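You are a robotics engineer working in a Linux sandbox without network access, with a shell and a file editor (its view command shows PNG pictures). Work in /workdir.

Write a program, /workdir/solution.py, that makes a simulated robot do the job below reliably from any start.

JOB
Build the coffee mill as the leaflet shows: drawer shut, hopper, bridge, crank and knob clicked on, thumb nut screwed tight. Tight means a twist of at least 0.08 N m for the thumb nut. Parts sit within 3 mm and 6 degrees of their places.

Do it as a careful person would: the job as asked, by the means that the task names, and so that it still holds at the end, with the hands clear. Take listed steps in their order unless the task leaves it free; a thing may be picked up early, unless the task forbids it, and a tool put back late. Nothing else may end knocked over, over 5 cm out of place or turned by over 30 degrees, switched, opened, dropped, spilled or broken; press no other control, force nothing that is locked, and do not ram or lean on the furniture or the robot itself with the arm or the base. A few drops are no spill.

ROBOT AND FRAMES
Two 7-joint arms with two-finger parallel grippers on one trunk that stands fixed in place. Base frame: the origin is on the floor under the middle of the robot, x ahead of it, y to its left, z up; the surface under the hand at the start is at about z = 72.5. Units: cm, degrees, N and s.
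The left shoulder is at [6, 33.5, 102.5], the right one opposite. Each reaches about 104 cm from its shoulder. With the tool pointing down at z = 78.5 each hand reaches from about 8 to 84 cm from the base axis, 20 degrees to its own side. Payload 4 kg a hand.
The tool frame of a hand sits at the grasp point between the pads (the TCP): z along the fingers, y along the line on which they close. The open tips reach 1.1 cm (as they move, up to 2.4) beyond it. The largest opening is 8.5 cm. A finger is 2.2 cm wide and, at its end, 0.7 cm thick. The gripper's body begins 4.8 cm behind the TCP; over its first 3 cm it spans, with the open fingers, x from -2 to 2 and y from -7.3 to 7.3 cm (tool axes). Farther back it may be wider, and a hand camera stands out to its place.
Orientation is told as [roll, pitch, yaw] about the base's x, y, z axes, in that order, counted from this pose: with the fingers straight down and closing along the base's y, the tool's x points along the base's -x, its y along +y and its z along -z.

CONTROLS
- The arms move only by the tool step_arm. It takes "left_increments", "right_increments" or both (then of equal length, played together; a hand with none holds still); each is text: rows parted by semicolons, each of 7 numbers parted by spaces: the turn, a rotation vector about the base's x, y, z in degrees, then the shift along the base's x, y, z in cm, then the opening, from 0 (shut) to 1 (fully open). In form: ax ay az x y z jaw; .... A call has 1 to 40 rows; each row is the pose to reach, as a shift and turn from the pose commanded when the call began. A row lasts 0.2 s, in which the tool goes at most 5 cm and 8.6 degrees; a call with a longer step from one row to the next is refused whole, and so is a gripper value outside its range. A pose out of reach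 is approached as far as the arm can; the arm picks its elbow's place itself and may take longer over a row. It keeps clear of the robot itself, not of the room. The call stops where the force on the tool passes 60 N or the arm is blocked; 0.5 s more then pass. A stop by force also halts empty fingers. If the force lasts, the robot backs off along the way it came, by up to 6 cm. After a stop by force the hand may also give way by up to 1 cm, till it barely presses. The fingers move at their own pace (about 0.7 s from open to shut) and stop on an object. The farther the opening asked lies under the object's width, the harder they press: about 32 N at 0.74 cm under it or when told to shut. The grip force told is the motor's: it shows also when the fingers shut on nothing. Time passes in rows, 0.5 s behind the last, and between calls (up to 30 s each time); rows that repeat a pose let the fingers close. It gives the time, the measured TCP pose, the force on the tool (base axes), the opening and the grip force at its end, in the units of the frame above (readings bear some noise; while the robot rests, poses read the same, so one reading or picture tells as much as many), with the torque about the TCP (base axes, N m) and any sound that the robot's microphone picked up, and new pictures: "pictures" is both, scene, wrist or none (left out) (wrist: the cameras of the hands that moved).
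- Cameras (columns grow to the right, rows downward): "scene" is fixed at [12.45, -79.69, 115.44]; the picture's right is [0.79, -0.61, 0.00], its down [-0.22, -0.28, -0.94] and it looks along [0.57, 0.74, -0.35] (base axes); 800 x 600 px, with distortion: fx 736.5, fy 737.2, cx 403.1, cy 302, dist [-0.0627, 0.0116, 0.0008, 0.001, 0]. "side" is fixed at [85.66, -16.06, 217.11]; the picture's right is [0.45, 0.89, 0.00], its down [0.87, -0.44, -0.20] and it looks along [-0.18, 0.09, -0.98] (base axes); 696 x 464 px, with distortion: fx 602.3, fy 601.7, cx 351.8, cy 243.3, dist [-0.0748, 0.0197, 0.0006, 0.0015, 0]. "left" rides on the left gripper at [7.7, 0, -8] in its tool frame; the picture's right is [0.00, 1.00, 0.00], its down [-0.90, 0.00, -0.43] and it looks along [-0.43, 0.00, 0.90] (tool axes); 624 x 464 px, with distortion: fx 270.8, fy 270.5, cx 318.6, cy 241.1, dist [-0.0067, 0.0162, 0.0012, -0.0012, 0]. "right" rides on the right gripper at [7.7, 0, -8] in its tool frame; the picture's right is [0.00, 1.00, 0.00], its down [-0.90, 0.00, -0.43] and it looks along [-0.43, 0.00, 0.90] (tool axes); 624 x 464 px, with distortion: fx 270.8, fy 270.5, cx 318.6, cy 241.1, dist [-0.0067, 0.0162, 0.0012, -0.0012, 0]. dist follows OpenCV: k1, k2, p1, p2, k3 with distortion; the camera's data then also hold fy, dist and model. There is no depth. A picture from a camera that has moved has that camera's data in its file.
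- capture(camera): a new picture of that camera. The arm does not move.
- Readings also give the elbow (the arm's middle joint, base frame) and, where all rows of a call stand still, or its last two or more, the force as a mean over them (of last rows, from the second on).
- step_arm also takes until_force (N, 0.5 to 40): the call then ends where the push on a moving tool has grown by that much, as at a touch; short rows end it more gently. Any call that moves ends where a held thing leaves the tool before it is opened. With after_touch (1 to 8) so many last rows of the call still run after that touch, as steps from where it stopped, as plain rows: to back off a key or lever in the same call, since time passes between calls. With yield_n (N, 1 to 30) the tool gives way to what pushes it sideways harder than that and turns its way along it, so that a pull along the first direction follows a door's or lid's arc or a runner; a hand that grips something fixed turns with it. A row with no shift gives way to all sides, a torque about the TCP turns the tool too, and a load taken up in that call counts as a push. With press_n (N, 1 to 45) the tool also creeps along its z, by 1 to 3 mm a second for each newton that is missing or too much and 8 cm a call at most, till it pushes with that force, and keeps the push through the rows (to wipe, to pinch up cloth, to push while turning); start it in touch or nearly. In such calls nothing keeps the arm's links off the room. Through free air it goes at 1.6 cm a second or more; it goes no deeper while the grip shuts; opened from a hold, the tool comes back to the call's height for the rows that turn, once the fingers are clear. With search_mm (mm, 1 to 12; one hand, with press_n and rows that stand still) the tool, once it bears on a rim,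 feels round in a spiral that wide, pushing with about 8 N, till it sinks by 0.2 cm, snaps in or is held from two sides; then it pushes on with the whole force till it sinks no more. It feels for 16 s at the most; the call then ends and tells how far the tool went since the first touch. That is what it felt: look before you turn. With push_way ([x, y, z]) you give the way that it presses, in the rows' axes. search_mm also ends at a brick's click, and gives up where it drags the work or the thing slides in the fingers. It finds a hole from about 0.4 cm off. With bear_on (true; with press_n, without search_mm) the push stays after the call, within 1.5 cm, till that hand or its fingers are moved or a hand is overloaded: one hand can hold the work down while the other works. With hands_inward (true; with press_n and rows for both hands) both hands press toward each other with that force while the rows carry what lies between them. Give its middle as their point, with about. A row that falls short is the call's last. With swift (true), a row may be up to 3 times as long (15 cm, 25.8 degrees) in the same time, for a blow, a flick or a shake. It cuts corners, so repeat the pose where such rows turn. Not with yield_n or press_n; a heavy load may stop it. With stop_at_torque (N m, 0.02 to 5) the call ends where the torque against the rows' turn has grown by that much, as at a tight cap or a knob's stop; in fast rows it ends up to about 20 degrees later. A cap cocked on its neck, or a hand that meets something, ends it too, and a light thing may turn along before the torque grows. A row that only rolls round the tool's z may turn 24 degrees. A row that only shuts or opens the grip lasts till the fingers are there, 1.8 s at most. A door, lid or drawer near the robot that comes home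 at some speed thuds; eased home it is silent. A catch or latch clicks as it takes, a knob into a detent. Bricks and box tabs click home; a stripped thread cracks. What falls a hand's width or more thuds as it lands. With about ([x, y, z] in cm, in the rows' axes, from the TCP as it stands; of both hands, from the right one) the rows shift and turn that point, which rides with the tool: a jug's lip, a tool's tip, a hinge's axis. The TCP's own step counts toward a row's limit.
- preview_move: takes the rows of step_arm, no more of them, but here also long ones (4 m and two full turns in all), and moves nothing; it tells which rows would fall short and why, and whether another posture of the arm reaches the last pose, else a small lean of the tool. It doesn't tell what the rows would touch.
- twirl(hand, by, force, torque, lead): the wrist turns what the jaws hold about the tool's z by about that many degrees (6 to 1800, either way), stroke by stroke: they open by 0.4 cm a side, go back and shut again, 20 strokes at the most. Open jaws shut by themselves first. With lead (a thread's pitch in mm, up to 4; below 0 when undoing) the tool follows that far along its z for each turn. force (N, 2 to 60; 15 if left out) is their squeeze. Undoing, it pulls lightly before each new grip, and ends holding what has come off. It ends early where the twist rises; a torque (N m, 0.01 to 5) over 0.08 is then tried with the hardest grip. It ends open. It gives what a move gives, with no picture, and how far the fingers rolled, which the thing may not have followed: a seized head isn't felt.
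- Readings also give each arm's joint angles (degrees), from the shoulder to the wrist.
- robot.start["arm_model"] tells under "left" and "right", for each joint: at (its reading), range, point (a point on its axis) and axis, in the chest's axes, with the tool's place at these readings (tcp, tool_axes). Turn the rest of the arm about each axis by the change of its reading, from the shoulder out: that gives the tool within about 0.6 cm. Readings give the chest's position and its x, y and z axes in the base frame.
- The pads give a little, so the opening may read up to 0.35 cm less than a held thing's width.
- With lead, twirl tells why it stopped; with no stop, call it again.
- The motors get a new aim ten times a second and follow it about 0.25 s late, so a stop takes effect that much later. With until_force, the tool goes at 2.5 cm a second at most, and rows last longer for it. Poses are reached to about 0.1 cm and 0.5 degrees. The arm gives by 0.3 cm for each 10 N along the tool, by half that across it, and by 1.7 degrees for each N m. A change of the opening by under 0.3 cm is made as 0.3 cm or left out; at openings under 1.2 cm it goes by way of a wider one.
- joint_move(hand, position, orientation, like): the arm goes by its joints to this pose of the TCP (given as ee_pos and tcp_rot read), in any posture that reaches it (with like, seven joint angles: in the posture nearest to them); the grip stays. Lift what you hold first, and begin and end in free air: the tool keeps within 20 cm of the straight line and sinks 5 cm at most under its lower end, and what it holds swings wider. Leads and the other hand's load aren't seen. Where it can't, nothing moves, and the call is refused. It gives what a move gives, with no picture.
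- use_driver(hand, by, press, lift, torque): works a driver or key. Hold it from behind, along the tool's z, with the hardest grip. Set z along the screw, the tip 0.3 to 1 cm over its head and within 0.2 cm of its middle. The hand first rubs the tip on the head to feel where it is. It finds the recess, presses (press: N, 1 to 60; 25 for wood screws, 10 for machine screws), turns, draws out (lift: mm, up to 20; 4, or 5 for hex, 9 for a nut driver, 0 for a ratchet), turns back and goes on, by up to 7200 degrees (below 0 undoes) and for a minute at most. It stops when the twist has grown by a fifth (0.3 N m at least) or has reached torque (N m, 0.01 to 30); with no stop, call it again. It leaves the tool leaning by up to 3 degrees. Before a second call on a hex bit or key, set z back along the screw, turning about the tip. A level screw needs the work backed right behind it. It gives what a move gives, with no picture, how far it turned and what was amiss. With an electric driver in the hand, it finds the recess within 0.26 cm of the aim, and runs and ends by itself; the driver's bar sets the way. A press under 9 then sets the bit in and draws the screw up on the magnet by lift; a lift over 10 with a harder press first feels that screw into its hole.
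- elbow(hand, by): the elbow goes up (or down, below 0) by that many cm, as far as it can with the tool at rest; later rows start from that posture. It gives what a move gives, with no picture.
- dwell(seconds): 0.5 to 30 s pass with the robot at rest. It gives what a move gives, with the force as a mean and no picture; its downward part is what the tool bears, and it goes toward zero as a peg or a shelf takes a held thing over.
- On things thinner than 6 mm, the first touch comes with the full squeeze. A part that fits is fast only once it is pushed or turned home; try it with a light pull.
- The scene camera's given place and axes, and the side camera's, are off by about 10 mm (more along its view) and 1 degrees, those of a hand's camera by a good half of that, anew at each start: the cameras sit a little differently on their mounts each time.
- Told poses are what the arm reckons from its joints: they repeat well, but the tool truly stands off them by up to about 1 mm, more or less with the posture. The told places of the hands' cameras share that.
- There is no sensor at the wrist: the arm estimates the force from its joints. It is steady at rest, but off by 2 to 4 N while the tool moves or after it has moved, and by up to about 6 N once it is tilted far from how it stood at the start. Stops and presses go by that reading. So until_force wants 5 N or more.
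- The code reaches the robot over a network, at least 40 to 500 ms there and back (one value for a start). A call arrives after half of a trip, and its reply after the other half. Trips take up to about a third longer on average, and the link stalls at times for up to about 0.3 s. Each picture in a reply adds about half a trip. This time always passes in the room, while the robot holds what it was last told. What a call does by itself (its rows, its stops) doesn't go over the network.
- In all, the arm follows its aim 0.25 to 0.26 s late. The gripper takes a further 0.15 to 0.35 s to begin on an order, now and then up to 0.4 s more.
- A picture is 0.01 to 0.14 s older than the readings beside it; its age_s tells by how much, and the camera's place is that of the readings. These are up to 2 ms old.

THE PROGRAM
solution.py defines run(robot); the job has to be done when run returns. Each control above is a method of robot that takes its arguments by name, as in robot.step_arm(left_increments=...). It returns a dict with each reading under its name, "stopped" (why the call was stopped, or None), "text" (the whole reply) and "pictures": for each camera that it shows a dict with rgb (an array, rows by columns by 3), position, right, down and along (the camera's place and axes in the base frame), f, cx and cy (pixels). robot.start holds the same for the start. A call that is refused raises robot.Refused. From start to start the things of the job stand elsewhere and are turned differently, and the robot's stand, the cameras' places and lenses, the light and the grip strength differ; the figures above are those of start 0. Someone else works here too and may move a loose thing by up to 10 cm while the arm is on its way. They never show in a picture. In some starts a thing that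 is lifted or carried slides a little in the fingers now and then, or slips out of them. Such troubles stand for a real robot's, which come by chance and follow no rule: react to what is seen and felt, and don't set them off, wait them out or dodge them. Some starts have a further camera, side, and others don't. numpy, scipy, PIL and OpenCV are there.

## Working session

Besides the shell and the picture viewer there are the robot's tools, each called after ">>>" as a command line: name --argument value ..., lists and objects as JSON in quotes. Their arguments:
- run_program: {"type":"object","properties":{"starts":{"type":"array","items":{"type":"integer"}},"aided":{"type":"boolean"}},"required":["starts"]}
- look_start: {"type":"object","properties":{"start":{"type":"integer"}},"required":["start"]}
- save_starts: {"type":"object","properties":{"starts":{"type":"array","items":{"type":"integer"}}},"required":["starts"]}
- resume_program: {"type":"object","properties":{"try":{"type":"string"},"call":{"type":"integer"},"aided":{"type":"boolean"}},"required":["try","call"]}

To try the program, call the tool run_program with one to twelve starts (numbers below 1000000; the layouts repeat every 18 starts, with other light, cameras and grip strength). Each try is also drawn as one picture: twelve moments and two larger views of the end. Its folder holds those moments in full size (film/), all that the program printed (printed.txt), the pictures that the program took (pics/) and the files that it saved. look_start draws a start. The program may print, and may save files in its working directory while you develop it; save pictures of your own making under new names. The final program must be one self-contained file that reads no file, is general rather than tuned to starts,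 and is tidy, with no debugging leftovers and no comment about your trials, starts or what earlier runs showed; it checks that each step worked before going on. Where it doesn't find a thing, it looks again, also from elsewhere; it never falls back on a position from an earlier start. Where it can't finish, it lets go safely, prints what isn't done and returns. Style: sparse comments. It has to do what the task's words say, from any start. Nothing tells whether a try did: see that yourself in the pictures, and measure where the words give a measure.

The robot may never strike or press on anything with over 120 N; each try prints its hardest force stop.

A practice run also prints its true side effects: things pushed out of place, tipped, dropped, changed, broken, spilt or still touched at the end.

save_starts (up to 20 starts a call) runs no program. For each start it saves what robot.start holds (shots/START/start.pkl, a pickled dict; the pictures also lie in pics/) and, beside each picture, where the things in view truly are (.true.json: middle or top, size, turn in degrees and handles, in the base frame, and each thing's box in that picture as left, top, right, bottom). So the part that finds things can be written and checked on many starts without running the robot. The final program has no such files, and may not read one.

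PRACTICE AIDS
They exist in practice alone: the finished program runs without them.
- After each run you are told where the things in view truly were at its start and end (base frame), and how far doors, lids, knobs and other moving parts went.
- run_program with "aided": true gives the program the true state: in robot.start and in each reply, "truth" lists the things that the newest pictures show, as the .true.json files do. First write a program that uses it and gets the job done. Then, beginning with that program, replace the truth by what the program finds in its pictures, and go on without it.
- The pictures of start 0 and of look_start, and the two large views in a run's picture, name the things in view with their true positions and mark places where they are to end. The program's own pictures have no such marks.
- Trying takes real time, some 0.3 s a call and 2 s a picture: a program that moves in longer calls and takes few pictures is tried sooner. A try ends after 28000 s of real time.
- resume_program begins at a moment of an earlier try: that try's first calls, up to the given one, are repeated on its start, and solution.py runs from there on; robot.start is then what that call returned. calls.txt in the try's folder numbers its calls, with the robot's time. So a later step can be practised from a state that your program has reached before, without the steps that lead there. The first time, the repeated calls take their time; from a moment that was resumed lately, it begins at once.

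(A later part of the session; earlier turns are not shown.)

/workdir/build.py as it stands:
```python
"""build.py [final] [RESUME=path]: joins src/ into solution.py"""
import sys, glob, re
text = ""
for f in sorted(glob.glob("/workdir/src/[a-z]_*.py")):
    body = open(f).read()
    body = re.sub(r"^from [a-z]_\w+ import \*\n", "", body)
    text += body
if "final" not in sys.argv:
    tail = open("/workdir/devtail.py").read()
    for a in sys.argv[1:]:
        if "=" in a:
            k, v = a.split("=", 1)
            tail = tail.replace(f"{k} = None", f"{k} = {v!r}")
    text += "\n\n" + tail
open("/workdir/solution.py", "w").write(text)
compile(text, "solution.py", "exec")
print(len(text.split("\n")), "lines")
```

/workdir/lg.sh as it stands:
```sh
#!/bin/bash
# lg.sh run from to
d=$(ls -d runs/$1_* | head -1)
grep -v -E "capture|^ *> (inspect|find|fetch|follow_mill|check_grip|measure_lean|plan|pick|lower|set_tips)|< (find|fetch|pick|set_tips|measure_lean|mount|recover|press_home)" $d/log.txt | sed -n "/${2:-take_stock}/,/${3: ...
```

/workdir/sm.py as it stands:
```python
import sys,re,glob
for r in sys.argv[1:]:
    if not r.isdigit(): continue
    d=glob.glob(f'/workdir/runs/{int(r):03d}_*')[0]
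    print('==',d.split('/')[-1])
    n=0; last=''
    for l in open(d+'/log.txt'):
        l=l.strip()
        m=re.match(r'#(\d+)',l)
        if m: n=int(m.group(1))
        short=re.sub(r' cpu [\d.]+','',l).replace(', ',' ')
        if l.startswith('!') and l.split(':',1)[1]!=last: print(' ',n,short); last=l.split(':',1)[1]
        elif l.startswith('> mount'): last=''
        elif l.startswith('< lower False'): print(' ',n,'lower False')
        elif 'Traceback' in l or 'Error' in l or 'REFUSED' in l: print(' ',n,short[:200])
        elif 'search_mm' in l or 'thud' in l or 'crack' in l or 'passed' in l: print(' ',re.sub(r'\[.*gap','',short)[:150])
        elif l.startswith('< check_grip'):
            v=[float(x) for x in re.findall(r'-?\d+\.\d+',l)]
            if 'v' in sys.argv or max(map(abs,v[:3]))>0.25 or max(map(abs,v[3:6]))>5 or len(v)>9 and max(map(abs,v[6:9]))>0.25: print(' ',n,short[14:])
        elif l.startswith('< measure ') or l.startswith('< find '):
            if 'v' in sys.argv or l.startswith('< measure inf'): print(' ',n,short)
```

```bash
cd /workdir && ./lg.sh 033 "STATE ring" | head -150 | cut -c1-200
```

```text
STATE ring at call 128
> mount ring
 #129 left 10 [60.43 29.06 82.1] [-0.1 0.0 15.1] F [0.0 0.4 -0.3] gap 8.51 
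 #131 left 16 [60.46 29.0 82.18] [-0.3 -0.2 134.9] F [-0.1 0.6 -0.3] gap 8.51 
 best_fit <60.13 28.65 72.94 y12.7 t17.2> 0.57
 < inspect [<60.13 28.65 72.94 y12.7 t17.2> 0.57] pose <60.36 28.97 72.53 y11.2 t5.3>
 < plan [left ring H4.06 <0.00 0.00 4.34 y0.0 t180.0> <58.86 -7.48 79.00 y49.9 t0.0>] pose <60.13 28.65 72.94 y12.7 t17.2>
 #133 left 1 [60.48 29.06 82.11] [-0.2 -0.2 134.9] F [-0.5 0.3 -0.3] gap 5.85 
 #134 left 15 [60.76 31.28 81.84] [-13.1 11.3 26.2] F [-1.7 -0.1 0.3] gap 5.85 
 #136 left 7 [('uf' 8)] [60.41 29.77 77.03] [-13.1 11.3 26.3] F [-1.4 1.1 -0.3] gap 5.85 
 #137 left 1 [60.42 29.77 77.05] [-13.1 11.2 26.3] F [-1.4 1.0 -0.5] gap 4.12 
 #138 left 3 [60.39 29.85 78.59] [-13.1 11.2 26.4] F [-0.9 0.0 -1.2] gap 4.12 
 > insert left ring 140.00
 #139 left 13 [58.8 1.44 86.51] [-0.2 -0.1 65.1] F [-1.5 0.4 -2.7] gap 4.12 
 #141 left 5 [58.92 -7.54 86.54] [0.0 0.0 64.6] F [-1.0 0.2 -1.9] gap 4.12 
 best_fit <-0.05 0.02 4.36 y-30.3 t179.3> 0.48
 < check_grip CG ring moved [-0.07 0.02 0.03] turned [0.03 0.24 0.0] ERR [0.03 0.12 -0.21] tilt 0/0 NOM [0.02 0.05 -0.18] tilt 0/0
 < follow_mill 0.17 case <58.88 -7.41 72.50 y-89.9 t0.0>
 #143 left 2 [58.89 -7.51 85.34] [0.0 0.0 65.2] F [-0.9 1.1 -1.3] gap 4.12 
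 #144 left 14 [('uf' 7)] [58.86 -7.54 82.87] [0.0 0.0 65.2] F [-1.6 1.2 -1.7] gap 4.12 
 < lower True pose <60.13 28.65 72.94 y12.7 t17.2>
 #145 left 1 [58.86 -7.54 82.89] [0.0 0.0 65.2] F [-1.8 1.3 -0.5] gap 5.24 
 #146 left 2 [58.8 -7.63 84.92] [-0.1 0.0 65.1] F [-1.2 1.5 -0.6] gap 5.24 
 < insert pose <58.87 -7.39 78.52 y50.2 t0.2>
 > measure left ring
 #147 left 1 [58.83 -7.59 84.9] [-0.1 0.0 65.1] F [-1.9 1.2 -0.6] gap 8.51 
 #148 left 8 [59.12 -7.94 90.87] [-0.1 0.2 115.0] F [-0.5 0.5 -0.9] gap 8.51 
 #150 left 14 [58.38 -7.54 90.69] [-0.2 0.0 15.4] F [-1.9 -0.5 -0.6] gap 8.51 
 < follow_mill 0.10 case <58.95 -7.46 72.50 y-89.9 t0.0>
 best_fit <58.85 -7.47 78.68 y-97.0 t0.2> 0.32
 < measure 0.10 pose <58.85 -7.47 78.68 y-97.0 t0.2> seat <58.95 -7.46 78.70 y-89.9 t0.0> ERR [-0.05 0.03 -0.02] tilt 0/0
> recover
STATE spindle at call 151
> mount spindle
 #152 left 6 [68.45 8.14 89.71] [-0.1 0.0 14.9] F [-1.3 0.5 -1.0] gap 8.51 
 #154 left 17 [70.7 7.48 89.68] [0.4 0.0 134.7] F [-0.7 1.6 0.7] gap 8.51 
 best_fit <69.70 8.70 73.54 y1.9 t0.3> 0.67
 < inspect [<69.70 8.70 73.54 y1.9 t0.3> 0.67] pose <69.76 8.46 73.23 y-3.3 t0.8>
 < plan [left spindle H0.98 <0.00 0.00 9.42 y0.0 t180.0> <58.95 -7.46 78.20 y30.1 t0.0>] pose <69.70 8.70 73.54 y1.9 t0.3>
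 #156 left 1 [70.7 7.5 89.72] [0.3 0.0 134.6] F [-1.0 1.5 0.6] gap 2.83 
 #157 left 14 [69.64 8.66 88.02] [-0.3 -0.3 32.1] F [-1.0 0.5 -0.5] gap 2.83 
 #159 left 7 [('uf' 8)] [69.64 8.64 82.87] [-0.2 -0.2 31.6] F [-1.6 -0.2 -0.2] gap 2.83 
 #160 left 1 [69.64 8.64 82.88] [-0.2 -0.2 31.6] F [-1.7 -0.3 -0.1] gap 1.01 
 #161 left 3 [69.61 8.61 84.88] [-0.2 -0.2 31.6] F [-1.3 0.5 -1.8] gap 1.01 
 > insert left spindle 120.00
 #162 left 7 [62.39 3.79 90.07] [0.0 -0.2 50.9] F [-0.8 0.3 0.1] gap 0.0 STOP stopped in row 5 (left hand): the held thing left the tool; the commanded pose is now the measured one stopped i
 ! insert: the spindle slipped out of the fingers
 ! fetch: the spindle slipped out of the fingers
! mount: the spindle slipped out of the fingers
> recover
> mount spindle
 #163 left 1 [62.38 3.78 90.04] [0.1 0.0 50.9] F [0.3 0.5 0.1] gap 8.51 
 #164 left 6 [53.32 -9.09 97.47] [0.2 0.1 15.0] F [-0.6 -0.2 -0.6] gap 8.51 
 #166 left 17 [59.13 -8.39 98.32] [-2.0 14.5 134.6] F [-1.0 0.5 0.9] gap 8.51 
 < follow_mill 0.07 case <58.92 -7.52 72.50 y-89.8 t0.0>
 #168 left 9 [64.16 4.28 95.07] [-0.3 12.5 -164.8] F [-1.3 0.0 0.2] gap 8.51 
 #170 left 13 [64.03 -2.46 94.2] [0.1 -0.1 105.2] F [-1.8 0.2 1.1] gap 8.51 
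 #172 left 13 [60.69 3.34 95.09] [-0.1 11.9 14.6] F [-0.8 0.6 -0.3] gap 8.51 
 #174 left 4 [58.95 2.01 84.2] [-0.1 0.2 15.1] F [-1.8 1.3 0.2] gap 8.51 
 #176 left 16 [61.37 1.39 84.2] [0.1 -0.3 135.3] F [-1.7 0.9 -0.6] gap 8.51 
 best_fit <65.84 2.31 73.97 y-164.9 t96.1> 0.46
 best_fit <60.02 2.28 71.97 y4.3 t5.7> 0.15
 best_fit <65.85 2.31 73.96 y-164.2 t96.1> 0.46
 best_fit <54.62 3.37 71.99 y7.7 t86.1> 0.28
 < inspect [<65.84 2.31 73.97 y-164.9 t96.1> 0.46]
 < plan pose <65.84 2.31 73.97 y-164.9 t96.1>
 < plan pose <65.84 2.31 73.97 y-164.9 t96.1>
 < plan pose <65.84 2.31 73.97 y-164.9 t96.1>
 < plan pose <65.84 2.31 73.97 y-164.9 t96.1>
 ! fetch: the spindle cannot be taken as it lies
! mount: the spindle cannot be taken as it lies
> recover
> mount spindle
 #178 left 5 [58.95 -8.5 98.34] [-2.2 15.0 134.5] F [-1.2 0.6 -0.8] gap 8.51 
 #180 left 17 [53.37 -9.17 97.37] [0.0 0.1 15.0] F [-1.6 0.7 0.0] gap 8.51 
 < follow_mill 0.04 case <58.94 -7.54 72.50 y-90.0 t0.0>
 #182 left 6 [59.01 2.02 84.27] [0.0 0.1 15.1] F [-1.5 1.2 -0.5] gap 8.51 
 #184 left 16 [61.27 1.3 84.3] [0.1 -0.4 135.0] F [-0.8 0.3 -0.6] gap 8.51 
 best_fit <65.85 2.33 73.97 y176.7 t95.6> 0.44
 best_fit <59.80 1.56 72.10 y5.7 t0.4> 0.16
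 best_fit <65.84 2.33 73.97 y179.0 t95.6> 0.44
 best_fit <54.59 3.13 73.81 y-23.5 t92.0> 0.23
 < inspect [<65.84 2.33 73.97 y179.0 t95.6> 0.44] pose <65.84 2.31 73.97 y-164.9 t96.1>
 #186 left 9 [62.06 2.75 95.11] [-0.2 12.2 -164.9] F [-2.3 0.6 0.2] gap 8.51 
 #188 left 13 [61.99 -3.98 94.18] [0.2 0.1 105.1] F [-2.8 1.0 0.0] gap 8.51 
 #190 left 13 [58.5 1.81 95.09] [-0.2 11.9 14.8] F [-1.4 0.8 -0.6] gap 8.51 
 #192 left 4 [59.0 2.0 84.3] [-0.2 0.1 15.0] F [-1.6 1.7 -0.4] gap 8.51 
 #194 left 16 [61.31 1.31 84.18] [0.2 -0.3 134.9] F [-1.8 -0.1 0.5] gap 8.51 
 best_fit <65.84 2.34 73.95 y-169.9 t95.9> 0.45
 best_fit <58.25 1.81 72.43 y-5.8 t5.8> 0.20
 best_fit <65.85 2.34 73.95 y176.3 t95.9> 0.46
 best_fit <55.52 3.29 72.61 y3.2 t89.8> 0.27
 < inspect [<65.85 2.34 73.95 y176.3 t95.9> 0.46] pose <65.84 2.31 73.97 y-164.9 t96.1>
 < plan pose <65.85 2.34 73.95 y176.3 t95.9>
 < plan pose <65.85 2.34 73.95 y176.3 t95.9>
 < plan pose <65.85 2.34 73.95 y176.3 t95.9>
 < plan pose <65.85 2.34 73.95 y176.3 t95.9>
 ! fetch: the spindle cannot be taken as it lies
! mount: the spindle cannot be taken as it lies
> recover
> mount spindle
 #196 left 5 [59.1 -8.49 98.27] [-2.2 15.1 134.8] F [-1.4 0.4 -0.1] gap 8.51 
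 #198 left 17 [53.38 -9.19 97.41] [-0.3 0.0 15.0] F [-1.2 1.1 0.2] gap 8.51 
 < follow_mill 0.00 case <58.94 -7.54 72.50 y-90.0 t0.0>
 #200 left 6 [59.04 2.05 84.29] [0.0 0.1 15.1] F [-1.1 0.8 0.0] gap 8.51 
 #202 left 16 [61.27 1.33 84.31] [0.3 -0.1 135.0] F [-0.8 0.2 0.2] gap 8.51 
 best_fit <65.84 2.31 73.99 y-155.2 t95.9> 0.43
 best_fit <58.16 1.67 72.75 y-14.8 t6.9> 0.19
 best_fit <65.85 2.32 73.98 y167.2 t95.7> 0.43
 best_fit <55.52 3.25 72.73 y16.0 t90.1> 0.25
 < inspect [<65.84 2.31 73.99 y-155.2 t95.9> 0.43] pose <65.85 2.34 73.95 y176.3 t95.9>
 #204 left 9 [62.05 2.75 95.18] [-0.2 12.0 -165.2] F [-1.7 0.6 -0.4] gap 8.51 
 #206 left 13 [61.91 -3.99 94.22] [-0.1 0.0 104.9] F [-1.5 0.8 0.1] gap 8.51 
 #208 left 13 [58.56 1.85 95.17] [0.1 12.1 15.2] F [-2.6 0.2 -0.5] gap 8.51 
 #210 left 4 [59.0 1.96 84.07] [-0.2 0.0 15.2] F [-2.0 2.3 0.3] gap 8.51 
 #212 left 16 [61.32 1.42 84.25] [0.1 0.0 134.8] F [-1.4 0.3 -1.0] gap 8.51 
 best_fit <65.84 2.33 73.98 y177.8 t96.1> 0.47
 best_fit <58.49 1.71 72.25 y-1.9 t0.2> 0.15
 best_fit <65.83 2.31 74.00 y163.9 t96.3> 0.47
 best_fit <55.59 1.55 73.31 y7.6 t93.1> 0.24
 < inspect [<65.83 2.31 74.00 y163.9 t96.3> 0.47] pose <65.85 2.34 73.95 y176.3 t95.9>
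 < plan pose <65.83 2.31 74.00 y163.9 t96.3>
 < plan pose <65.83 2.31 74.00 y163.9 t96.3>
 < plan pose <65.83 2.31 74.00 y163.9 t96.3>
 < plan pose <65.83 2.31 74.00 y163.9 t96.3>
 ! fetch: the spindle cannot be taken as it lies
! mount: the spindle cannot be taken as it lies
> recover
> mount spindle
 #214 left 5 [59.08 -8.51 98.26] [-2.5 15.0 134.7] F [-2.3 0.7 0.1] gap 8.51 
 #216 left 17 [53.33 -9.1 97.38] [-0.1 0.1 15.1] F [-2.2 0.4 0.0] gap 8.51 
 < follow_mill 0.02 case <58.95 -7.56 72.50 y-89.9 t0.0>
 #218 left 6 [59.0 1.94 84.36] [0.1 0.1 15.1] F [-2.1 0.9 0.2] gap 8.51 
 #220 left 16 [61.31 1.28 84.21] [-0.1 -0.4 134.9] F [-1.0 1.6 -0.3] gap 8.51 
 best_fit <65.86 2.33 74.03 y168.0 t96.3> 0.47
 < inspect [<65.86 2.33 74.03 y168.0 t96.3> 0.47] pose <65.83 2.31 74.00 y163.9 t96.3>
 < plan pose <65.86 2.33 74.03 y168.0 t96.3>
 < plan pose <65.86 2.33 74.03 y168.0 t96.3>
 < plan pose <65.86 2.33 74.03 y168.0 t96.3>
 < plan pose <65.86 2.33 74.03 y168.0 t96.3>
 ! fetch: the spindle cannot be taken as it lies
! mount: the spindle cannot be taken as it lies
> recover
> mount spindle
 #222 left 5 [59.1 -8.48 98.26] [-1.9 15.1 134.7] F [-1.2 -1.0 0.3] gap 8.51 
 #224 left 17 [53.31 -9.18 97.45] [-0.2 0.0 15.0] F [-1.8 1.3 -0.2] gap 8.51 
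 < follow_mill 0.02 case <58.96 -7.55 72.50 y-89.9 t0.0>
 #226 left 6 [59.02 1.93 84.34] [0.0 -0.2 15.0] F [-2.0 0.3 -0.3] gap 8.51 
 #228 left 16 [61.23 1.31 84.32] [0.1 -0.1 134.9] F [-2.1 2.1 -0.6] gap 8.51 
 best_fit <65.85 2.31 74.03 y178.7 t95.8> 0.45
```

View /workdir/runs/033_start27/film.png

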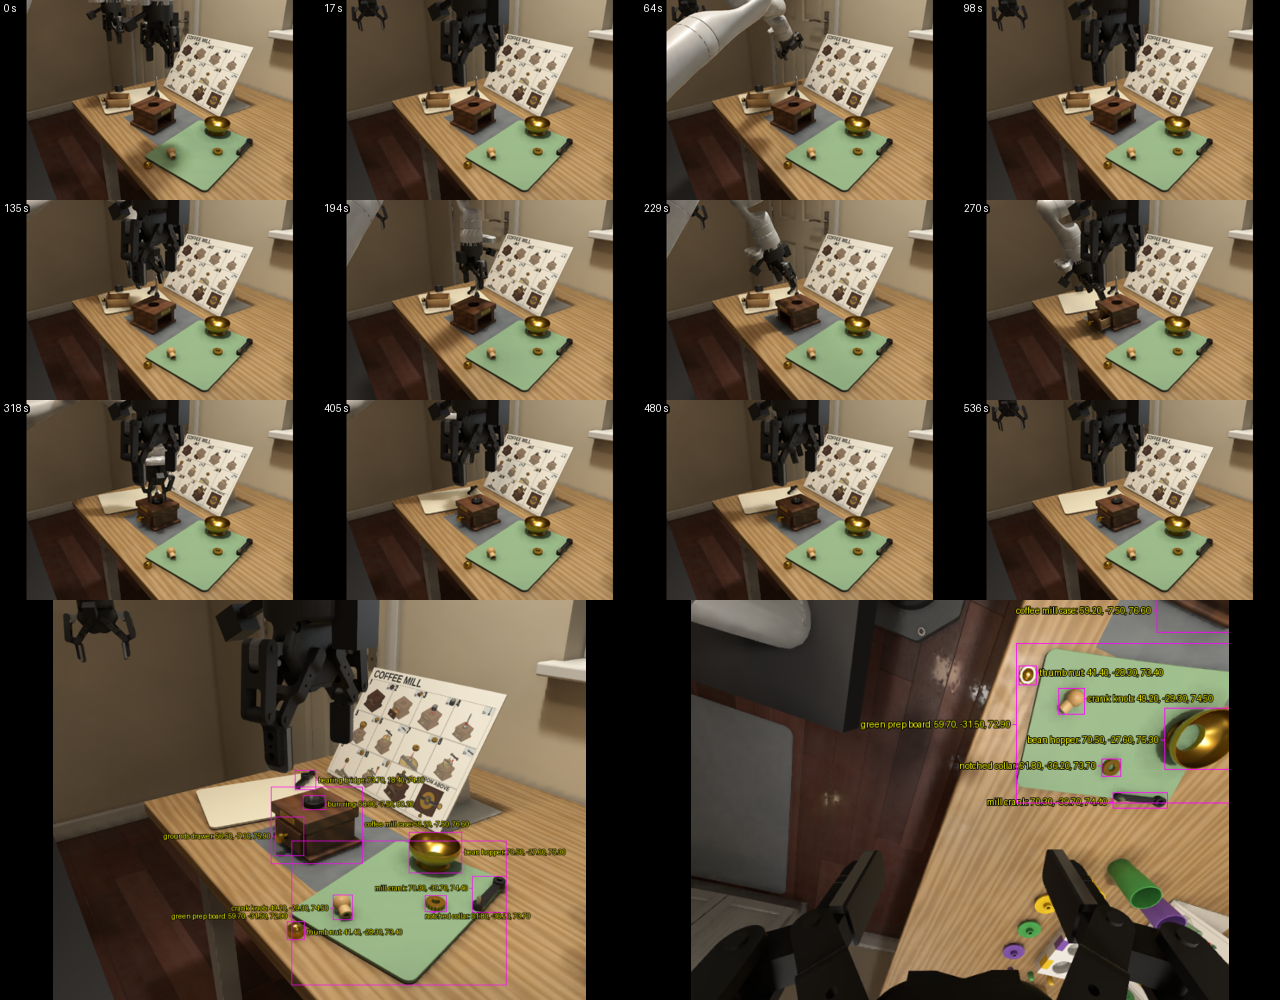

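```bash
cd /workdir && python build.py
```

```text
1518 lines
```

>>> run_program --starts '[47]' --aided true

```text
start 47: the program ran to its end; ended at 1015 s after 418 calls; force stops 0; side effects: none; picture: runs/034_start47/film.png
truly, at the start (base frame, cm): coffee mill case middle [63.2, -2.6, 76.6], turned 44.0 degrees; grounds drawer middle [44.5, 17.6, 75.5], turned -143.0 degrees; burr ring middle [48.4, 34.2, 74.8], turned 38.0 degrees; burr spindle middle [68.8, 19.0, 79.1], turned -89.0 degrees; notched collar middle [42.0, -35.2, 73.7], turned -138.0 degrees; bean hopper middle [64.9, -21.4, 75.3], turned -126.0 degrees; bearing bridge middle [59.4, 27.0, 74.3], turned 26.0 degrees; mill crank middle [71.9, -35.0, 74.1], turned -121.0 degrees; thumb nut middle [48.9, -21.0, 74.2], turned -160.0 degrees; crank knob middle [48.1, -29.1, 74.5], turned -125.0 degrees; cream prep board middle [58.8, 24.4, 73.4], turned -89.0 degrees; green prep board middle [56.6, -29.7, 72.9], turned -97.0 degrees
truly, at the end (base frame, cm): coffee mill case middle [57.4, -4.1, 76.6], turned -88.0 degrees; grounds drawer middle [54.7, -4.2, 75.9], turned -88.0 degrees; burr ring middle [57.2, -4.1, 80.2], turned 89.0 degrees; burr spindle middle [57.1, -4.2, 83.5], turned -25.0 degrees; notched collar middle [57.1, -4.2, 86.5], turned -64.0 degrees; bean hopper middle [57.1, -4.1, 82.7], turned -173.0 degrees; bearing bridge middle [57.1, -4.1, 85.1], turned 92.0 degrees; mill crank middle [56.9, -8.0, 88.0], turned -94.0 degrees; thumb nut middle [57.1, -4.3, 89.1], turned 136.0 degrees; crank knob middle [56.6, -12.0, 89.6], turned -70.0 degrees; green prep board middle [56.6, -29.7, 72.9], turned -97.0 degrees; cream prep board middle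 [58.8, 24.4, 73.4], turned -89.0 degrees; yellow beaker middle [68.5, -50.0, 76.9], turned -90.0 degrees
Trouble: the knob does not go in.
The coffee mill is built.
calls 418 t 1014.6 cpu 91
```

```bash
cd /workdir && python sm.py 034 v | cut -c1-200; ./lg.sh 034 "STATE nut" | cut -c1-200
```

```text
== 034_start47
  73 < find  pose <42.52 20.17 73.30 y-143.0 t0.0> ERR [-0.08 0.05 -0.03] tilt 0/0
  82 CG drawer moved [-0.0 0.08 0.04] turned [0.6 0.31 0.0] ERR [-0.04 0.02 -0.1] tilt 0/0 NOM [-0.04 0.1 -0.05] tilt 0/0
  90 < measure 4.54 pose <47.01 -4.09 73.70 y-89.4 t0.0> seat <51.55 -4.17 73.70 y-89.4 t0.0> ERR [-0.14 0.04 0.07] tilt 0/3
  101 < measure 0.10 pose <51.65 -4.17 73.70 y-89.1 t0.0> seat <51.75 -4.19 73.70 y-89.2 t0.0> ERR [0.0 0.07 -0.02] tilt 0/0
  105 < find  pose <48.33 34.25 73.21 y-0.3 t0.8> ERR [-0.09 0.05 -0.09] tilt 1/0
  115 CG ring moved [-0.01 0.06 0.03] turned [0.21 -0.03 0.0] ERR [-0.13 0.06 -0.13] tilt 0/1 NOM [-0.08 0.03 -0.1] tilt 0/1
  124 < measure 0.06 pose <57.17 -4.07 78.75 y-94.3 t0.4> seat <57.15 -4.10 78.70 y-89.3 t0.0> ERR [-0.03 0.02 0.05] tilt 0/0
  128 < find  pose <68.82 19.12 73.44 y-17.8 t0.6> ERR [-0.03 0.1 -0.09] tilt 1/0
  138 CG spindle moved [-0.18 0.02 0.29] turned [0.73 1.99 0.0] ERR [0.01 0.28 -0.37] tilt 2/1 NOM [-0.05 0.1 -0.08] tilt 0/1
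  147 < measure 0.00 pose <57.19 -4.13 77.90 y-89.2 t0.2> seat <57.19 -4.13 77.90 y-89.2 t0.0> ERR [-0.1 0.06 -0.03] tilt 0/0
  153 < find  pose <64.90 -21.22 73.30 y-22.1 t0.0> ERR [0.0 0.18 -0.0] tilt 0/0
  163 CG hopper moved [-0.03 0.06 -0.01] turned [0.25 0.09 -0.01] ERR [0.05 0.2 -0.05] tilt 0/0 NOM [-0.0 0.24 -0.06] tilt 0/0
  174 < measure 0.11 pose <57.22 -4.08 80.62 y-86.7 t0.7> seat <57.22 -4.01 80.70 y-89.1 t0.0> ERR [-0.06 0.13 -0.18] tilt 1/0
  185 < measure 0.18 pose <57.07 -4.01 80.52 y-75.1 t0.8> seat <57.09 -3.99 80.70 y-88.0 t0.0> ERR [-0.01 0.1 -0.18] tilt 1/0
  191 < find  pose <59.31 27.09 73.30 y26.0 t0.0> ERR [-0.09 0.09 0.04] tilt 0/0
  201 CG bridge moved [0.03 0.08 -0.03] turned [-0.02 -0.2 -0.0] ERR [-0.16 -0.05 0.05] tilt 0/0 NOM [-0.07 -0.02 0.02] tilt 0/0
  210 < measure 0.25 pose <57.07 -4.06 84.20 y-87.9 t0.1> seat <57.08 -4.09 83.95 y-88.2 t0.0> ERR [-0.03 0.04 0.04] tilt 0/0
  222 < measure 0.13 pose <57.06 -4.10 84.08 y-87.9 t0.2> seat <57.09 -4.09 83.95 y-88.1 t0.0> ERR [-0.05 0.0 0.02] tilt 0/0
  228 < find  pose <41.95 -35.04 73.30 y17.6 t0.0> ERR [-0.05 0.16 0.0] tilt 0/0
  238 CG collar moved [0.01 0.02 0.05] turned [0.04 0.53 0.0] ERR [0.01 0.22 -0.04] tilt 0/0 NOM [-0.01 0.2 0.01] tilt 0/0
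  247 < measure 0.13 pose <57.15 -4.11 86.16 y-90.4 t0.2> seat <57.19 -4.06 86.05 y-88.1 t0.0> ERR [-0.05 0.2 0.06] tilt 0/0
  251 < find  pose <73.78 -31.73 72.57 y-121.0 t5.1> ERR [-0.01 0.15 -0.1] tilt 5/6
  261 CG crank moved [0.18 0.04 -0.13] turned [0.18 0.26 0.0] ERR [0.01 0.19 0.07] tilt 0/1 NOM [-0.02 0.01 -0.06] tilt 0/1
  270 < measure 0.28 pose <57.11 -4.11 87.12 y-88.2 t0.5> seat <57.17 -4.06 86.85 y-88.0 t0.0> ERR [-0.07 0.22 -0.01] tilt 0/0
  282 < measure 0.12 pose <57.08 -4.09 86.91 y-88.1 t0.1> seat <57.19 -4.07 86.85 y-88.2 t0.0> ERR [0.01 0.15 0.0] tilt 0/0
  286 < find  pose <48.93 -20.84 73.30 y-13.4 t0.0> ERR [0.03 0.16 -0.01] tilt 0/0
  296 CG nut moved [0.02 0.02 0.12] turned [0.03 0.67 0.0] ERR [0.04 0.14 -0.15] tilt 0/0 NOM [0.03 0.11 -0.02] tilt 0/0
  305 < measure 0.71 pose <57.12 -4.03 88.86 y-91.8 t0.1> seat <57.08 -4.08 88.15 y-88.2 t0.0> ERR [-0.08 0.17 0.05] tilt 0/0
  311 < measure 0.12 pose <57.08 -4.18 86.93 y-92.7 t0.4> seat <57.16 -4.17 86.85 y-88.2 t0.0> ERR [-0.1 0.06 0.01] tilt 0/1
  331 < measure 0.14 pose <57.15 -4.04 88.28 y-87.9 t0.1> seat <57.11 -4.07 88.15 y-88.1 t0.0> ERR [-0.05 0.16 0.07] tilt 0/1
  335 < measure 0.12 pose <57.17 -4.04 86.97 y-94.9 t0.3> seat <57.14 -4.05 86.85 y-88.0 t0.0> ERR [-0.05 0.21 0.05] tilt 0/1
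  339 < find  pose <46.47 -28.67 74.19 y-20.8 t79.3> ERR [0.06 0.17 0.01] tilt 79/78
  349 CG knob moved [0.28 -0.0 -0.34] turned [0.01 1.33 0.02] ERR [0.14 -0.04 0.47] tilt 1/1 NOM [0.07 0.21 0.11] tilt 0/1
  351 lower False
  356 CG knob moved [-0.0 0.0 -0.0] turned [-0.0 0.05 -0.01] ERR [0.06 -0.04 0.4] tilt 0/1 NOM [0.06 -0.04 0.4] tilt 0/1
  358 lower False
  363 CG knob moved [0.01 0.0 -0.01] turned [-0.01 -0.05 -0.03] ERR [0.09 -0.07 0.42] tilt 0/1 NOM [0.09 -0.07 0.41] tilt 0/1
  365 lower False
  370 CG knob moved [-0.01 0.0 0.01] turned [-0.01 -0.03 -0.05] ERR [0.1 -0.09 0.41] tilt 0/1 NOM [0.1 -0.09 0.42] tilt 0/1
  372 lower False
  373 ! insert: the knob does not go in
  386 < find  pose <46.24 -28.57 74.03 y-4.7 t74.8> ERR [0.02 0.11 -0.01] tilt 75/78
  396 CG knob moved [0.06 0.0 -0.05] turned [0.05 -4.79 0.09] ERR [0.02 0.11 0.18] tilt 5/4 NOM [0.02 0.12 0.1] tilt 0/4
  405 < measure 0.22 pose <56.55 -11.87 88.09 y-91.3 t0.3> seat <56.58 -11.77 87.90 y-88.1 t0.0> ERR [-0.04 0.12 0.14] tilt 0/1
  416 < measure 0.18 pose <56.56 -11.92 88.01 y-94.9 t0.1> seat <56.56 -11.78 87.90 y-88.2 t0.0> ERR [-0.04 0.08 0.16] tilt 0/1
STATE nut at call 282
> mount nut
 #283 right 7 [49.68 -21.11 80.76] [0.3 0.0 -14.9] F [0.2 0.2 0.2] gap 8.53 
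 #285 right 17 [48.61 -21.45 80.7] [-0.4 -0.4 -135.1] F [-0.4 0.1 1.1] gap 8.53 
 best_fit <48.92 -20.86 73.29 y27.1 t1.1> 0.58
 < inspect [<48.93 -20.84 73.30 y-13.4 t0.0> 0.58] pose <49.03 -20.81 73.13 y7.0 t0.6>
 < plan [right nut H2.34 <0.00 0.00 2.59 y0.0 t180.0> <57.08 -4.09 89.00 y-68.2 t0.0>] pose <48.93 -20.84 73.30 y-13.4 t0.0>
 #287 right 1 [48.59 -21.45 80.68] [-0.5 -0.4 -135.1] F [-0.3 -0.2 1.0] gap 4.12 
 #288 right 17 [48.9 -20.93 81.0] [0.2 0.0 -13.3] F [-0.9 0.5 0.9] gap 4.12 
 #290 right 7 [('uf' 8)] [48.86 -20.88 75.92] [0.2 0.1 -13.4] F [-1.0 -0.4 1.5] gap 4.12 
 #291 right 1 [48.96 -20.98 75.93] [0.2 0.0 -13.3] F [-1.2 -0.5 1.8] gap 2.44 
 #292 right 3 [48.95 -20.91 77.39] [0.2 0.0 -13.4] F [0.1 0.7 -1.3] gap 2.44 
 > insert right nut 20.00
 #293 right 11 [57.04 -13.13 93.28] [0.0 0.2 -68.0] F [-0.9 -0.4 0.6] gap 2.44 
 #295 right 5 [57.11 -4.19 93.12] [0.0 -0.3 -68.0] F [-1.4 -1.1 1.5] gap 2.44 
 best_fit <0.00 0.02 2.75 y10.1 t179.4> 0.54
 < check_grip CG nut moved [0.02 0.02 0.12] turned [0.03 0.67 0.0] ERR [0.04 0.14 -0.15] tilt 0/0 NOM [0.03 0.11 -0.02] tilt 0/0
 < follow_mill 0.09 case <57.11 -4.05 72.50 y-88.1 t0.0>
 #297 right 2 [57.11 -4.33 92.36] [0.4 -0.7 -68.0] F [-0.6 -0.9 1.1] gap 2.44 
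 #298 right 9 [('uf' 7)] [57.15 -4.23 91.42] [0.0 -1.0 -68.4] F [-0.3 -0.6 2.7] gap 2.32 STOP stopped in row 9 (right hand): the force on the tool changed by as much as was asked; the comman
 < lower True pose <48.93 -20.84 73.30 y-13.4 t0.0>
 #299 right 1 [57.13 -4.32 91.43] [0.0 -1.0 -68.4] F [-0.5 0.1 1.8] gap 3.51 
 #300 right 2 [57.04 -4.27 93.48] [0.1 -1.0 -68.4] F [-0.6 0.8 1.0] gap 3.51 
 < insert pose <57.19 -4.13 88.66 y-68.4 t0.3>
 > measure right nut
 #301 right 1 [57.05 -4.28 93.44] [0.1 -1.0 -68.4] F [-0.6 0.8 1.0] gap 8.53 
 #302 right 7 [57.18 -3.88 99.12] [0.2 0.0 -115.0] F [0.0 -0.5 0.6] gap 8.53 
 #304 right 14 [56.64 -4.19 99.08] [0.2 -0.1 -14.7] F [-0.3 0.7 0.5] gap 8.53 
 < follow_mill 0.06 case <57.10 -3.99 72.50 y-88.2 t0.0>
 best_fit <57.12 -4.03 88.86 y-91.8 t0.1> 0.46
 < measure 0.71 pose <57.12 -4.03 88.86 y-91.8 t0.1> seat <57.08 -4.08 88.15 y-88.2 t0.0> ERR [-0.08 0.17 0.05] tilt 0/0
 > screw_nut
 #306 right 1 [56.66 -4.18 101.57] [0.2 -0.1 -14.8] F [0.0 0.0 0.7] gap 8.53 
 #307 joint_move right [35.96 -42.02 105.51] [0.3 -0.1 -69.9] F [1.2 0.9 1.7] gap 8.53 
 > measure left crank
 #308 left 13 [56.83 -4.2 98.12] [0.2 0.3 14.9] F [-1.0 0.2 -2.1] gap 8.53 
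 #310 left 14 [57.48 -4.51 98.16] [-0.3 -0.3 115.1] F [-1.9 0.3 -0.6] gap 8.53 
 < follow_mill 0.11 case <57.08 -4.10 72.50 y-88.2 t0.0>
 best_fit <57.08 -4.18 86.93 y-92.7 t0.4> 0.55
 < measure 0.12 pose <57.08 -4.18 86.93 y-92.7 t0.4> seat <57.16 -4.17 86.85 y-88.2 t0.0> ERR [-0.1 0.06 0.01] tilt 0/1
 #312 left 1 [57.44 -4.47 101.54] [-0.3 -0.3 115.0] F [-0.1 0.4 -1.5] gap 8.53 
 #313 joint_move left [35.98 41.98 105.57] [-0.1 0.1 70.1] F [2.4 0.0 -0.7] gap 8.53 
 #314 right 1 [35.99 -42.01 105.5] [0.3 0.0 -69.9] F [0.8 0.7 1.2] gap 0.0 
 #315 right 13 [54.38 -17.3 90.15] [59.9 0.1 -2.6] F [-0.1 -1.2 0.2] gap 0.0 
 #316 right 4 [('uf' 8)] [54.53 -13.84 88.16] [59.8 0.1 -2.6] F [-0.2 -2.1 0.7] gap 0.0 
 #317 left 1 [35.99 41.99 105.46] [-0.1 0.1 70.1] F [1.1 0.4 -1.0] gap 3.65 
 #318 left 14 [57.13 -4.14 92.97] [0.0 -0.2 60.0] F [-0.1 -0.4 -1.7] gap 3.65 
 #319 left 4 [('uf' 8)] [57.14 -4.13 91.02] [-0.1 -0.1 60.0] F [0.5 0.5 -0.5] gap 3.65 
 #320 twirl left [('by' 720) ('force' 15) ('torque' 0.15) ('lead' 1.0)] [57.23 -4.08 90.78] [-0.1 -0.6 59.4] F [0.4 0.1 0.2] gap 3.51 fingers rolled: 720.0
 #321 twirl left [('by' 720) ('force' 15) ('torque' 0.15) ('lead' 1.0)] [57.09 -4.05 90.64] [-0.7 -0.6 59.0] F [-1.1 -0.4 -1.9] gap 3.51 fingers rolled: 720.0
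 #322 twirl left [('by' 720) ('force' 15) ('torque' 0.15) ('lead' 1.0)] [57.1 -4.14 90.56] [-1.4 -0.2 113.1] F [1.2 -0.6 -2.4] gap 3.51 STOP the twist at the wrist rose to the torque asked f
 #323 left 2 [57.01 -4.22 93.56] [-1.4 -0.2 113.0] F [0.4 0.3 -0.5] gap 3.51 
 #324 right 5 [53.85 -17.23 90.15] [59.8 0.1 -2.6] F [-1.4 0.0 0.3] gap 0.0 
 < screw_nut
 #325 left 2 [57.02 -4.11 101.51] [-1.5 -0.1 113.1] F [0.0 0.1 -1.6] gap 3.51 
 #326 joint_move left [35.98 42.02 105.51] [-0.1 0.3 69.9] F [0.0 0.1 -1.5] gap 3.51 
 > measure right nut
 #327 right 1 [53.87 -17.23 90.15] [59.8 0.1 -2.6] F [-1.5 0.4 0.8] gap 8.47 
 #328 right 9 [56.61 -4.16 99.14] [-0.2 0.0 -15.1] F [-0.3 0.8 0.3] gap 8.47 
 #330 right 14 [57.26 -3.87 99.09] [-0.4 -0.1 -115.1] F [-0.5 1.0 0.7] gap 8.47 
 < follow_mill 0.12 case <57.11 -3.99 72.50 y-88.1 t0.0>
 best_fit <57.15 -4.04 88.28 y-87.9 t0.1> 0.47
 < measure 0.14 pose <57.15 -4.04 88.28 y-87.9 t0.1> seat <57.11 -4.07 88.15 y-88.1 t0.0> ERR [-0.05 0.16 0.07] tilt 0/1
 > measure right crank
 #332 right 2 [57.43 -3.77 98.19] [0.1 -0.1 -115.0] F [-0.4 1.3 2.2] gap 8.47 
 #334 right 14 [56.81 -4.02 98.24] [0.5 0.3 -14.8] F [0.4 -0.2 1.0] gap 8.47 
 < follow_mill 0.07 case <57.06 -3.98 72.50 y-88.0 t0.0>
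 best_fit <57.17 -4.04 86.97 y-94.9 t0.3> 0.46
 < measure 0.12 pose <57.17 -4.04 86.97 y-94.9 t0.3> seat <57.14 -4.05 86.85 y-88.0 t0.0> ERR [-0.05 0.21 0.05] tilt 0/1
> recover
STATE knob at call 335
> mount knob
 #336 right 8 [48.48 -29.11 81.86] [0.1 -0.3 -14.7] F [0.0 0.2 2.1] gap 8.47 
 #338 right 17 [48.06 -29.2 81.94] [-0.2 0.1 -135.0] F [0.5 0.9 0.1] gap 8.47 
 best_fit <46.47 -28.67 74.19 y-20.8 t79.3> 0.62
 < inspect [<46.47 -28.67 74.19 y-20.8 t79.3> 0.62] pose <46.59 -28.62 74.03 y-9.3 t77.0>
 < plan [right knob H2.68 <-1.37 -0.37 2.68 y-165.0 t105.0> <56.51 -11.71 88.35 y92.0 t0.0>] pose <46.47 -28.67 74.19 y-20.8 t79.3>
 #340 right 1 [48.06 -29.21 81.96] [-0.2 0.1 -134.9] F [0.4 0.9 0.1] gap 4.47 
 #341 right 8 [49.14 -29.59 81.06] [-3.1 -4.2 172.0] F [-1.5 0.1 1.0] gap 4.47 
 #343 right 7 [('uf' 8)] [48.79 -29.22 76.13] [-3.1 -4.3 172.1] F [0.4 0.4 1.6] gap 4.47 
 #344 right 1 [48.84 -29.24 76.13] [-2.7 -4.3 172.0] F [0.6 1.1 0.5] gap 2.64 
 #345 right 3 [48.8 -29.26 77.66] [-2.7 -4.2 172.0] F [-0.1 0.3 -0.9] gap 2.64 
 > insert right knob 180.00
 #346 right 19 [56.97 -22.21 93.29] [0.6 75.2 -72.8] F [-1.3 -1.6 0.2] gap 2.64 
 #348 right 5 [56.88 -13.2 93.35] [0.3 75.0 -72.5] F [-0.1 -1.3 0.1] gap 2.64 
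 best_fit <-1.91 -0.00 1.75 y165.0 t106.4> 0.64
 < check_grip CG knob moved [0.28 -0.0 -0.34] turned [0.01 1.33 0.02] ERR [0.14 -0.04 0.47] tilt 1/1 NOM [0.07 0.21 0.11] tilt 0/1
 < follow_mill 0.14 case <57.06 -3.98 72.50 y-88.0 t0.0>
 #350 right 3 [56.86 -12.92 91.86] [0.2 73.3 -72.5] F [-0.1 -1.2 2.4] gap 2.64 
 #351 right 10 [('uf' 7)] [56.87 -12.95 91.83] [0.2 73.3 -72.5] F [-0.2 -1.1 3.1] gap 2.64 STOP stopped in row 5 (right hand): the force on the tool changed by as much as was asked; the comm
 < lower False pose <46.47 -28.67 74.19 y-20.8 t79.3>
 #352 right 2 [56.84 -13.03 92.9] [-0.4 73.8 -73.4] F [0.0 -1.2 0.4] gap 2.64 
 #353 right 5 [56.78 -22.07 92.94] [-0.3 73.9 -73.3] F [0.5 0.2 1.5] gap 2.64 
 #355 right 5 [56.9 -12.91 92.95] [1.1 73.6 -71.9] F [-0.5 -1.1 0.9] gap 2.64 
 best_fit <-1.94 -0.00 1.77 y165.0 t106.4> 0.63
 < check_grip CG knob moved [-0.0 0.0 -0.0] turned [-0.0 0.05 -0.01] ERR [0.06 -0.04 0.4] tilt 0/1 NOM [0.06 -0.04 0.4] tilt 0/1
 < follow_mill 0.12 case <57.06 -3.98 72.50 y-88.0 t0.0>
 #357 right 2 [56.84 -13.03 91.89] [-0.2 73.3 -73.2] F [-0.7 -0.9 1.2] gap 2.64 
 #358 right 10 [('uf' 7)] [56.85 -13.07 91.85] [-0.2 73.2 -73.2] F [-0.8 -1.2 2.0] gap 2.64 STOP stopped in row 5 (right hand): the force on the tool changed by as much as was asked; the com
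 < lower False pose <46.47 -28.67 74.19 y-20.8 t79.3>
 #359 right 2 [56.82 -12.93 92.87] [0.9 73.6 -72.2] F [0.2 -1.6 0.2] gap 2.64 
 #360 right 5 [56.84 -21.96 92.95] [0.6 73.7 -72.2] F [-0.4 0.0 1.8] gap 2.64 
 #362 right 5 [56.84 -12.94 92.93] [0.8 73.7 -72.1] F [-0.7 -0.7 0.5] gap 2.64 
 best_fit <-1.93 0.00 1.76 y164.9 t106.3> 0.63
 < check_grip CG knob moved [0.01 0.0 -0.01] turned [-0.01 -0.05 -0.03] ERR [0.09 -0.07 0.42] tilt 0/1 NOM [0.09 -0.07 0.41] tilt 0/1
 < follow_mill 0.14 case <57.06 -3.98 72.50 y-88.0 t0.0>
 #364 right 2 [56.84 -12.93 91.83] [-0.5 73.3 -73.3] F [-0.9 -0.8 1.9] gap 2.64 
 #365 right 10 [('uf' 7)] [56.85 -12.96 91.82] [-0.5 73.3 -73.3] F [-0.8 -0.9 2.5] gap 2.64 STOP stopped in row 5 (right hand): the force on the tool changed by as much as was asked; the com
 < lower False pose <46.47 -28.67 74.19 y-20.8 t79.3>
 #366 right 2 [56.81 -12.96 93.01] [0.5 73.6 -72.3] F [-1.1 -1.0 0.0] gap 2.64 
 #367 right 5 [56.78 -22.04 92.87] [-0.7 73.9 -73.7] F [-0.4 -1.1 0.5] gap 2.64 
 #369 right 5 [56.84 -12.94 93.02] [0.7 73.6 -72.4] F [0.0 -1.3 0.9] gap 2.64 
 best_fit <-1.94 0.01 1.77 y164.9 t106.3> 0.64
 < check_grip CG knob moved [-0.01 0.0 0.01] turned [-0.01 -0.03 -0.05] ERR [0.1 -0.09 0.41] tilt 0/1 NOM [0.1 -0.09 0.42] tilt 0/1
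 < follow_mill 0.13 case <57.06 -3.98 72.50 y-88.0 t0.0>
 #371 right 2 [56.83 -12.97 91.81] [0.5 73.6 -72.1] F [0.4 -1.2 2.0] gap 2.64 
 #372 right 10 [('uf' 7)] [56.83 -13.01 91.8] [0.7 73.6 -71.9] F [0.2 -1.0 2.7] gap 2.64 STOP stopped in row 5 (right hand): the force on the tool changed by as much as was asked; the comman
 < lower False pose <46.47 -28.67 74.19 y-20.8 t79.3>
 #373 right 2 [56.88 -12.97 93.0] [0.0 73.6 -73.1] F [-0.8 -0.9 0.3] gap 2.64 
 ! insert: the knob does not go in
 ! fetch: the knob does not go in
! mount: the knob does not go in
> recover
 > put_down right <46.47 -28.67 74.19 y-20.8 t79.3>
 #374 right 20 [48.65 -29.18 77.32] [-3.0 -5.5 171.8] F [0.1 -0.2 1.2] gap 2.64 
 #375 right 6 [('uf' 7)] [48.64 -29.14 76.07] [-3.0 -5.5 171.8] F [0.0 -0.7 2.5] gap 2.64 STOP stopped in row 6 (right hand): the force on the tool changed by as much as was asked; the comma
 #376 right 1 [48.63 -29.14 76.07] [-3.0 -5.5 171.8] F [0.1 -0.5 1.7] gap 3.89 
 #377 right 2 [48.84 -29.39 79.02] [-3.1 -5.5 171.8] F [0.2 -0.1 -1.1] gap 3.89 
 < put_down
> mount knob
 #378 right 1 [48.85 -29.38 79.0] [-3.0 -5.5 171.8] F [0.3 -0.2 -1.1] gap 8.53 
 #379 right 11 [61.54 0.1 97.41] [0.1 -0.1 -135.1] F [-0.9 -1.0 0.7] gap 8.53 
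 #381 right 17 [51.53 -2.5 97.55] [0.1 -0.2 -14.8] F [-0.6 0.2 0.2] gap 8.53 
 < follow_mill 0.03 case <57.08 -3.96 72.50 y-88.0 t0.0>
 #383 right 8 [48.52 -29.13 82.26] [0.1 -0.2 -14.9] F [-1.1 0.6 0.5] gap 8.53 
 #385 right 17 [48.1 -29.21 82.34] [-0.3 0.0 -135.1] F [-0.7 0.5 0.7] gap 8.53 
 best_fit <46.24 -28.57 74.03 y-4.7 t74.8> 0.65
 < inspect [<46.24 -28.57 74.03 y-4.7 t74.8> 0.65] pose <46.58 -28.59 74.49 y-21.0 t79.2>
 < plan [right knob H2.68 <-1.27 0.00 3.04 y180.0 t120.0> <56.54 -11.69 88.35 y92.0 t0.0>] pose <46.24 -28.57 74.03 y-4.7 t74.8>
 #387 right 1 [48.09 -29.2 82.32] [-0.3 0.0 -135.0] F [-0.7 0.5 0.7] gap 4.52 
 #388 right 8 [50.05 -29.38 80.85] [-2.2 -14.8 174.0] F [0.2 0.1 0.7] gap 4.52 
 #390 right 7 [('uf' 8)] [48.84 -29.12 76.09] [-2.7 -14.7 174.2] F [0.0 -0.3 1.9] gap 4.52 
 #391 right 1 [48.85 -29.14 76.09] [-2.7 -14.7 174.2] F [-0.1 -0.3 1.6] gap 2.61 
 #392 right 3 [48.8 -29.16 77.58] [-2.7 -14.7 174.2] F [-0.4 0.2 0.7] gap 2.61 
 > insert right knob 180.00
 #393 right 17 [56.63 -22.17 93.66] [0.3 60.3 -87.9] F [-1.7 -1.9 0.1] gap 2.61 
 #395 right 5 [56.53 -13.12 93.6] [-0.1 59.9 -87.8] F [-0.9 -0.2 0.9] gap 2.61 
 best_fit <-2.00 -0.00 2.44 y-179.5 t115.1> 0.79
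 < check_grip CG knob moved [0.06 0.0 -0.05] turned [0.05 -4.79 0.09] ERR [0.02 0.11 0.18] tilt 5/4 NOM [0.02 0.12 0.1] tilt 0/4
 < follow_mill 0.16 case <57.08 -3.96 72.50 y-88.0 t0.0>
 #397 right 3 [56.55 -13.25 92.31] [0.2 64.8 -87.9] F [-0.6 0.4 0.9] gap 2.61 
 #398 right 10 [('uf' 7)] [56.61 -13.35 91.02] [0.6 65.0 -87.5] F [-1.2 -0.5 2.4] gap 2.64 STOP stopped in row 10 (right hand): the force on the tool changed by as much as was asked; the com
 < lower True pose <46.24 -28.57 74.03 y-4.7 t74.8>
 #399 right 1 [56.56 -13.22 91.04] [0.6 65.0 -87.5] F [-1.1 -0.3 1.1] gap 3.89 
 #400 right 2 [56.63 -15.55 92.1] [0.8 65.0 -87.4] F [0.3 -0.1 0.9] gap 3.89 
 < insert pose <56.59 -11.83 88.19 y92.0 t0.3>
 > measure right knob
 #401 right 1 [56.63 -15.53 92.06] [0.7 65.0 -87.5] F [0.3 -0.1 0.7] gap 8.53 
 #402 right 14 [56.04 -11.62 100.52] [-0.1 0.0 -14.9] F [0.6 0.8 0.6] gap 8.53 
 #404 right 14 [56.72 -11.35 100.49] [-0.2 -0.5 -114.8] F [-0.3 0.9 -0.1] gap 8.53 
 < follow_mill 0.12 case <57.14 -4.04 72.50 y-88.1 t0.0>
 best_fit <56.55 -11.87 88.09 y-91.3 t0.3> 0.58
 < measure 0.22 pose <56.55 -11.87 88.09 y-91.3 t0.3> seat <56.58 -11.77 87.90 y-88.1 t0.0> ERR [-0.04 0.12 0.14] tilt 0/1
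 > press_home right knob
 #406 right 1 [56.72 -11.35 100.49] [-0.2 -0.5 -114.7] F [-0.4 0.9 0.0] gap 0.0 
 #407 right 4 [56.5 -11.96 95.46] [0.0 0.2 -91.2] F [-0.1 0.7 1.2] gap 0.0 
 #408 right 2 [('uf' 8)] [56.51 -12.06 94.44] [0.0 0.2 -91.3] F [0.8 0.7 1.8] gap 0.0 
 #409 right 7 [('press_n' 18)] [56.72 -11.96 93.67] [0.6 0.4 -91.3] F [-1.2 -0.3 16.4] gap 0.0 heard: snap
 #410 right 2 [56.5 -12.0 94.12] [0.0 0.3 -91.3] F [-0.3 0.7 0.8] gap 0.0 
 > measure right knob
 #411 right 1 [56.5 -12.02 95.17] [0.1 0.3 -91.3] F [0.2 0.6 1.1] gap 0.0 
 #412 right 1 [56.49 -12.03 95.14] [0.0 0.3 -91.3] F [0.1 0.5 1.2] gap 8.47 
 #413 right 4 [56.73 -11.48 100.58] [0.2 -0.1 -115.0] F [-0.3 0.0 1.3] gap 8.47 
 #415 right 14 [56.15 -11.74 100.54] [0.0 0.0 -15.0] F [-0.8 0.3 0.7] gap 8.47 
 < follow_mill 0.02 case <57.14 -4.05 72.50 y-88.2 t0.0>
 best_fit <56.56 -11.92 88.01 y-94.9 t0.1> 0.58
 < measure 0.18 pose <56.56 -11.92 88.01 y-94.9 t0.1> seat <56.56 -11.78 87.90 y-88.2 t0.0> ERR [-0.04 0.08 0.16] tilt 0/1
> recover
> stand_clear
 #417 right 1 [56.17 -11.76 101.53] [0.0 0.0 -15.1] F [-0.8 0.2 0.5] gap 8.47 
 #418 joint_move right [36.02 -41.96 105.53] [0.1 0.0 -69.9] F [-0.7 0.2 0.7] gap 8.47 
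< stand_clear
```

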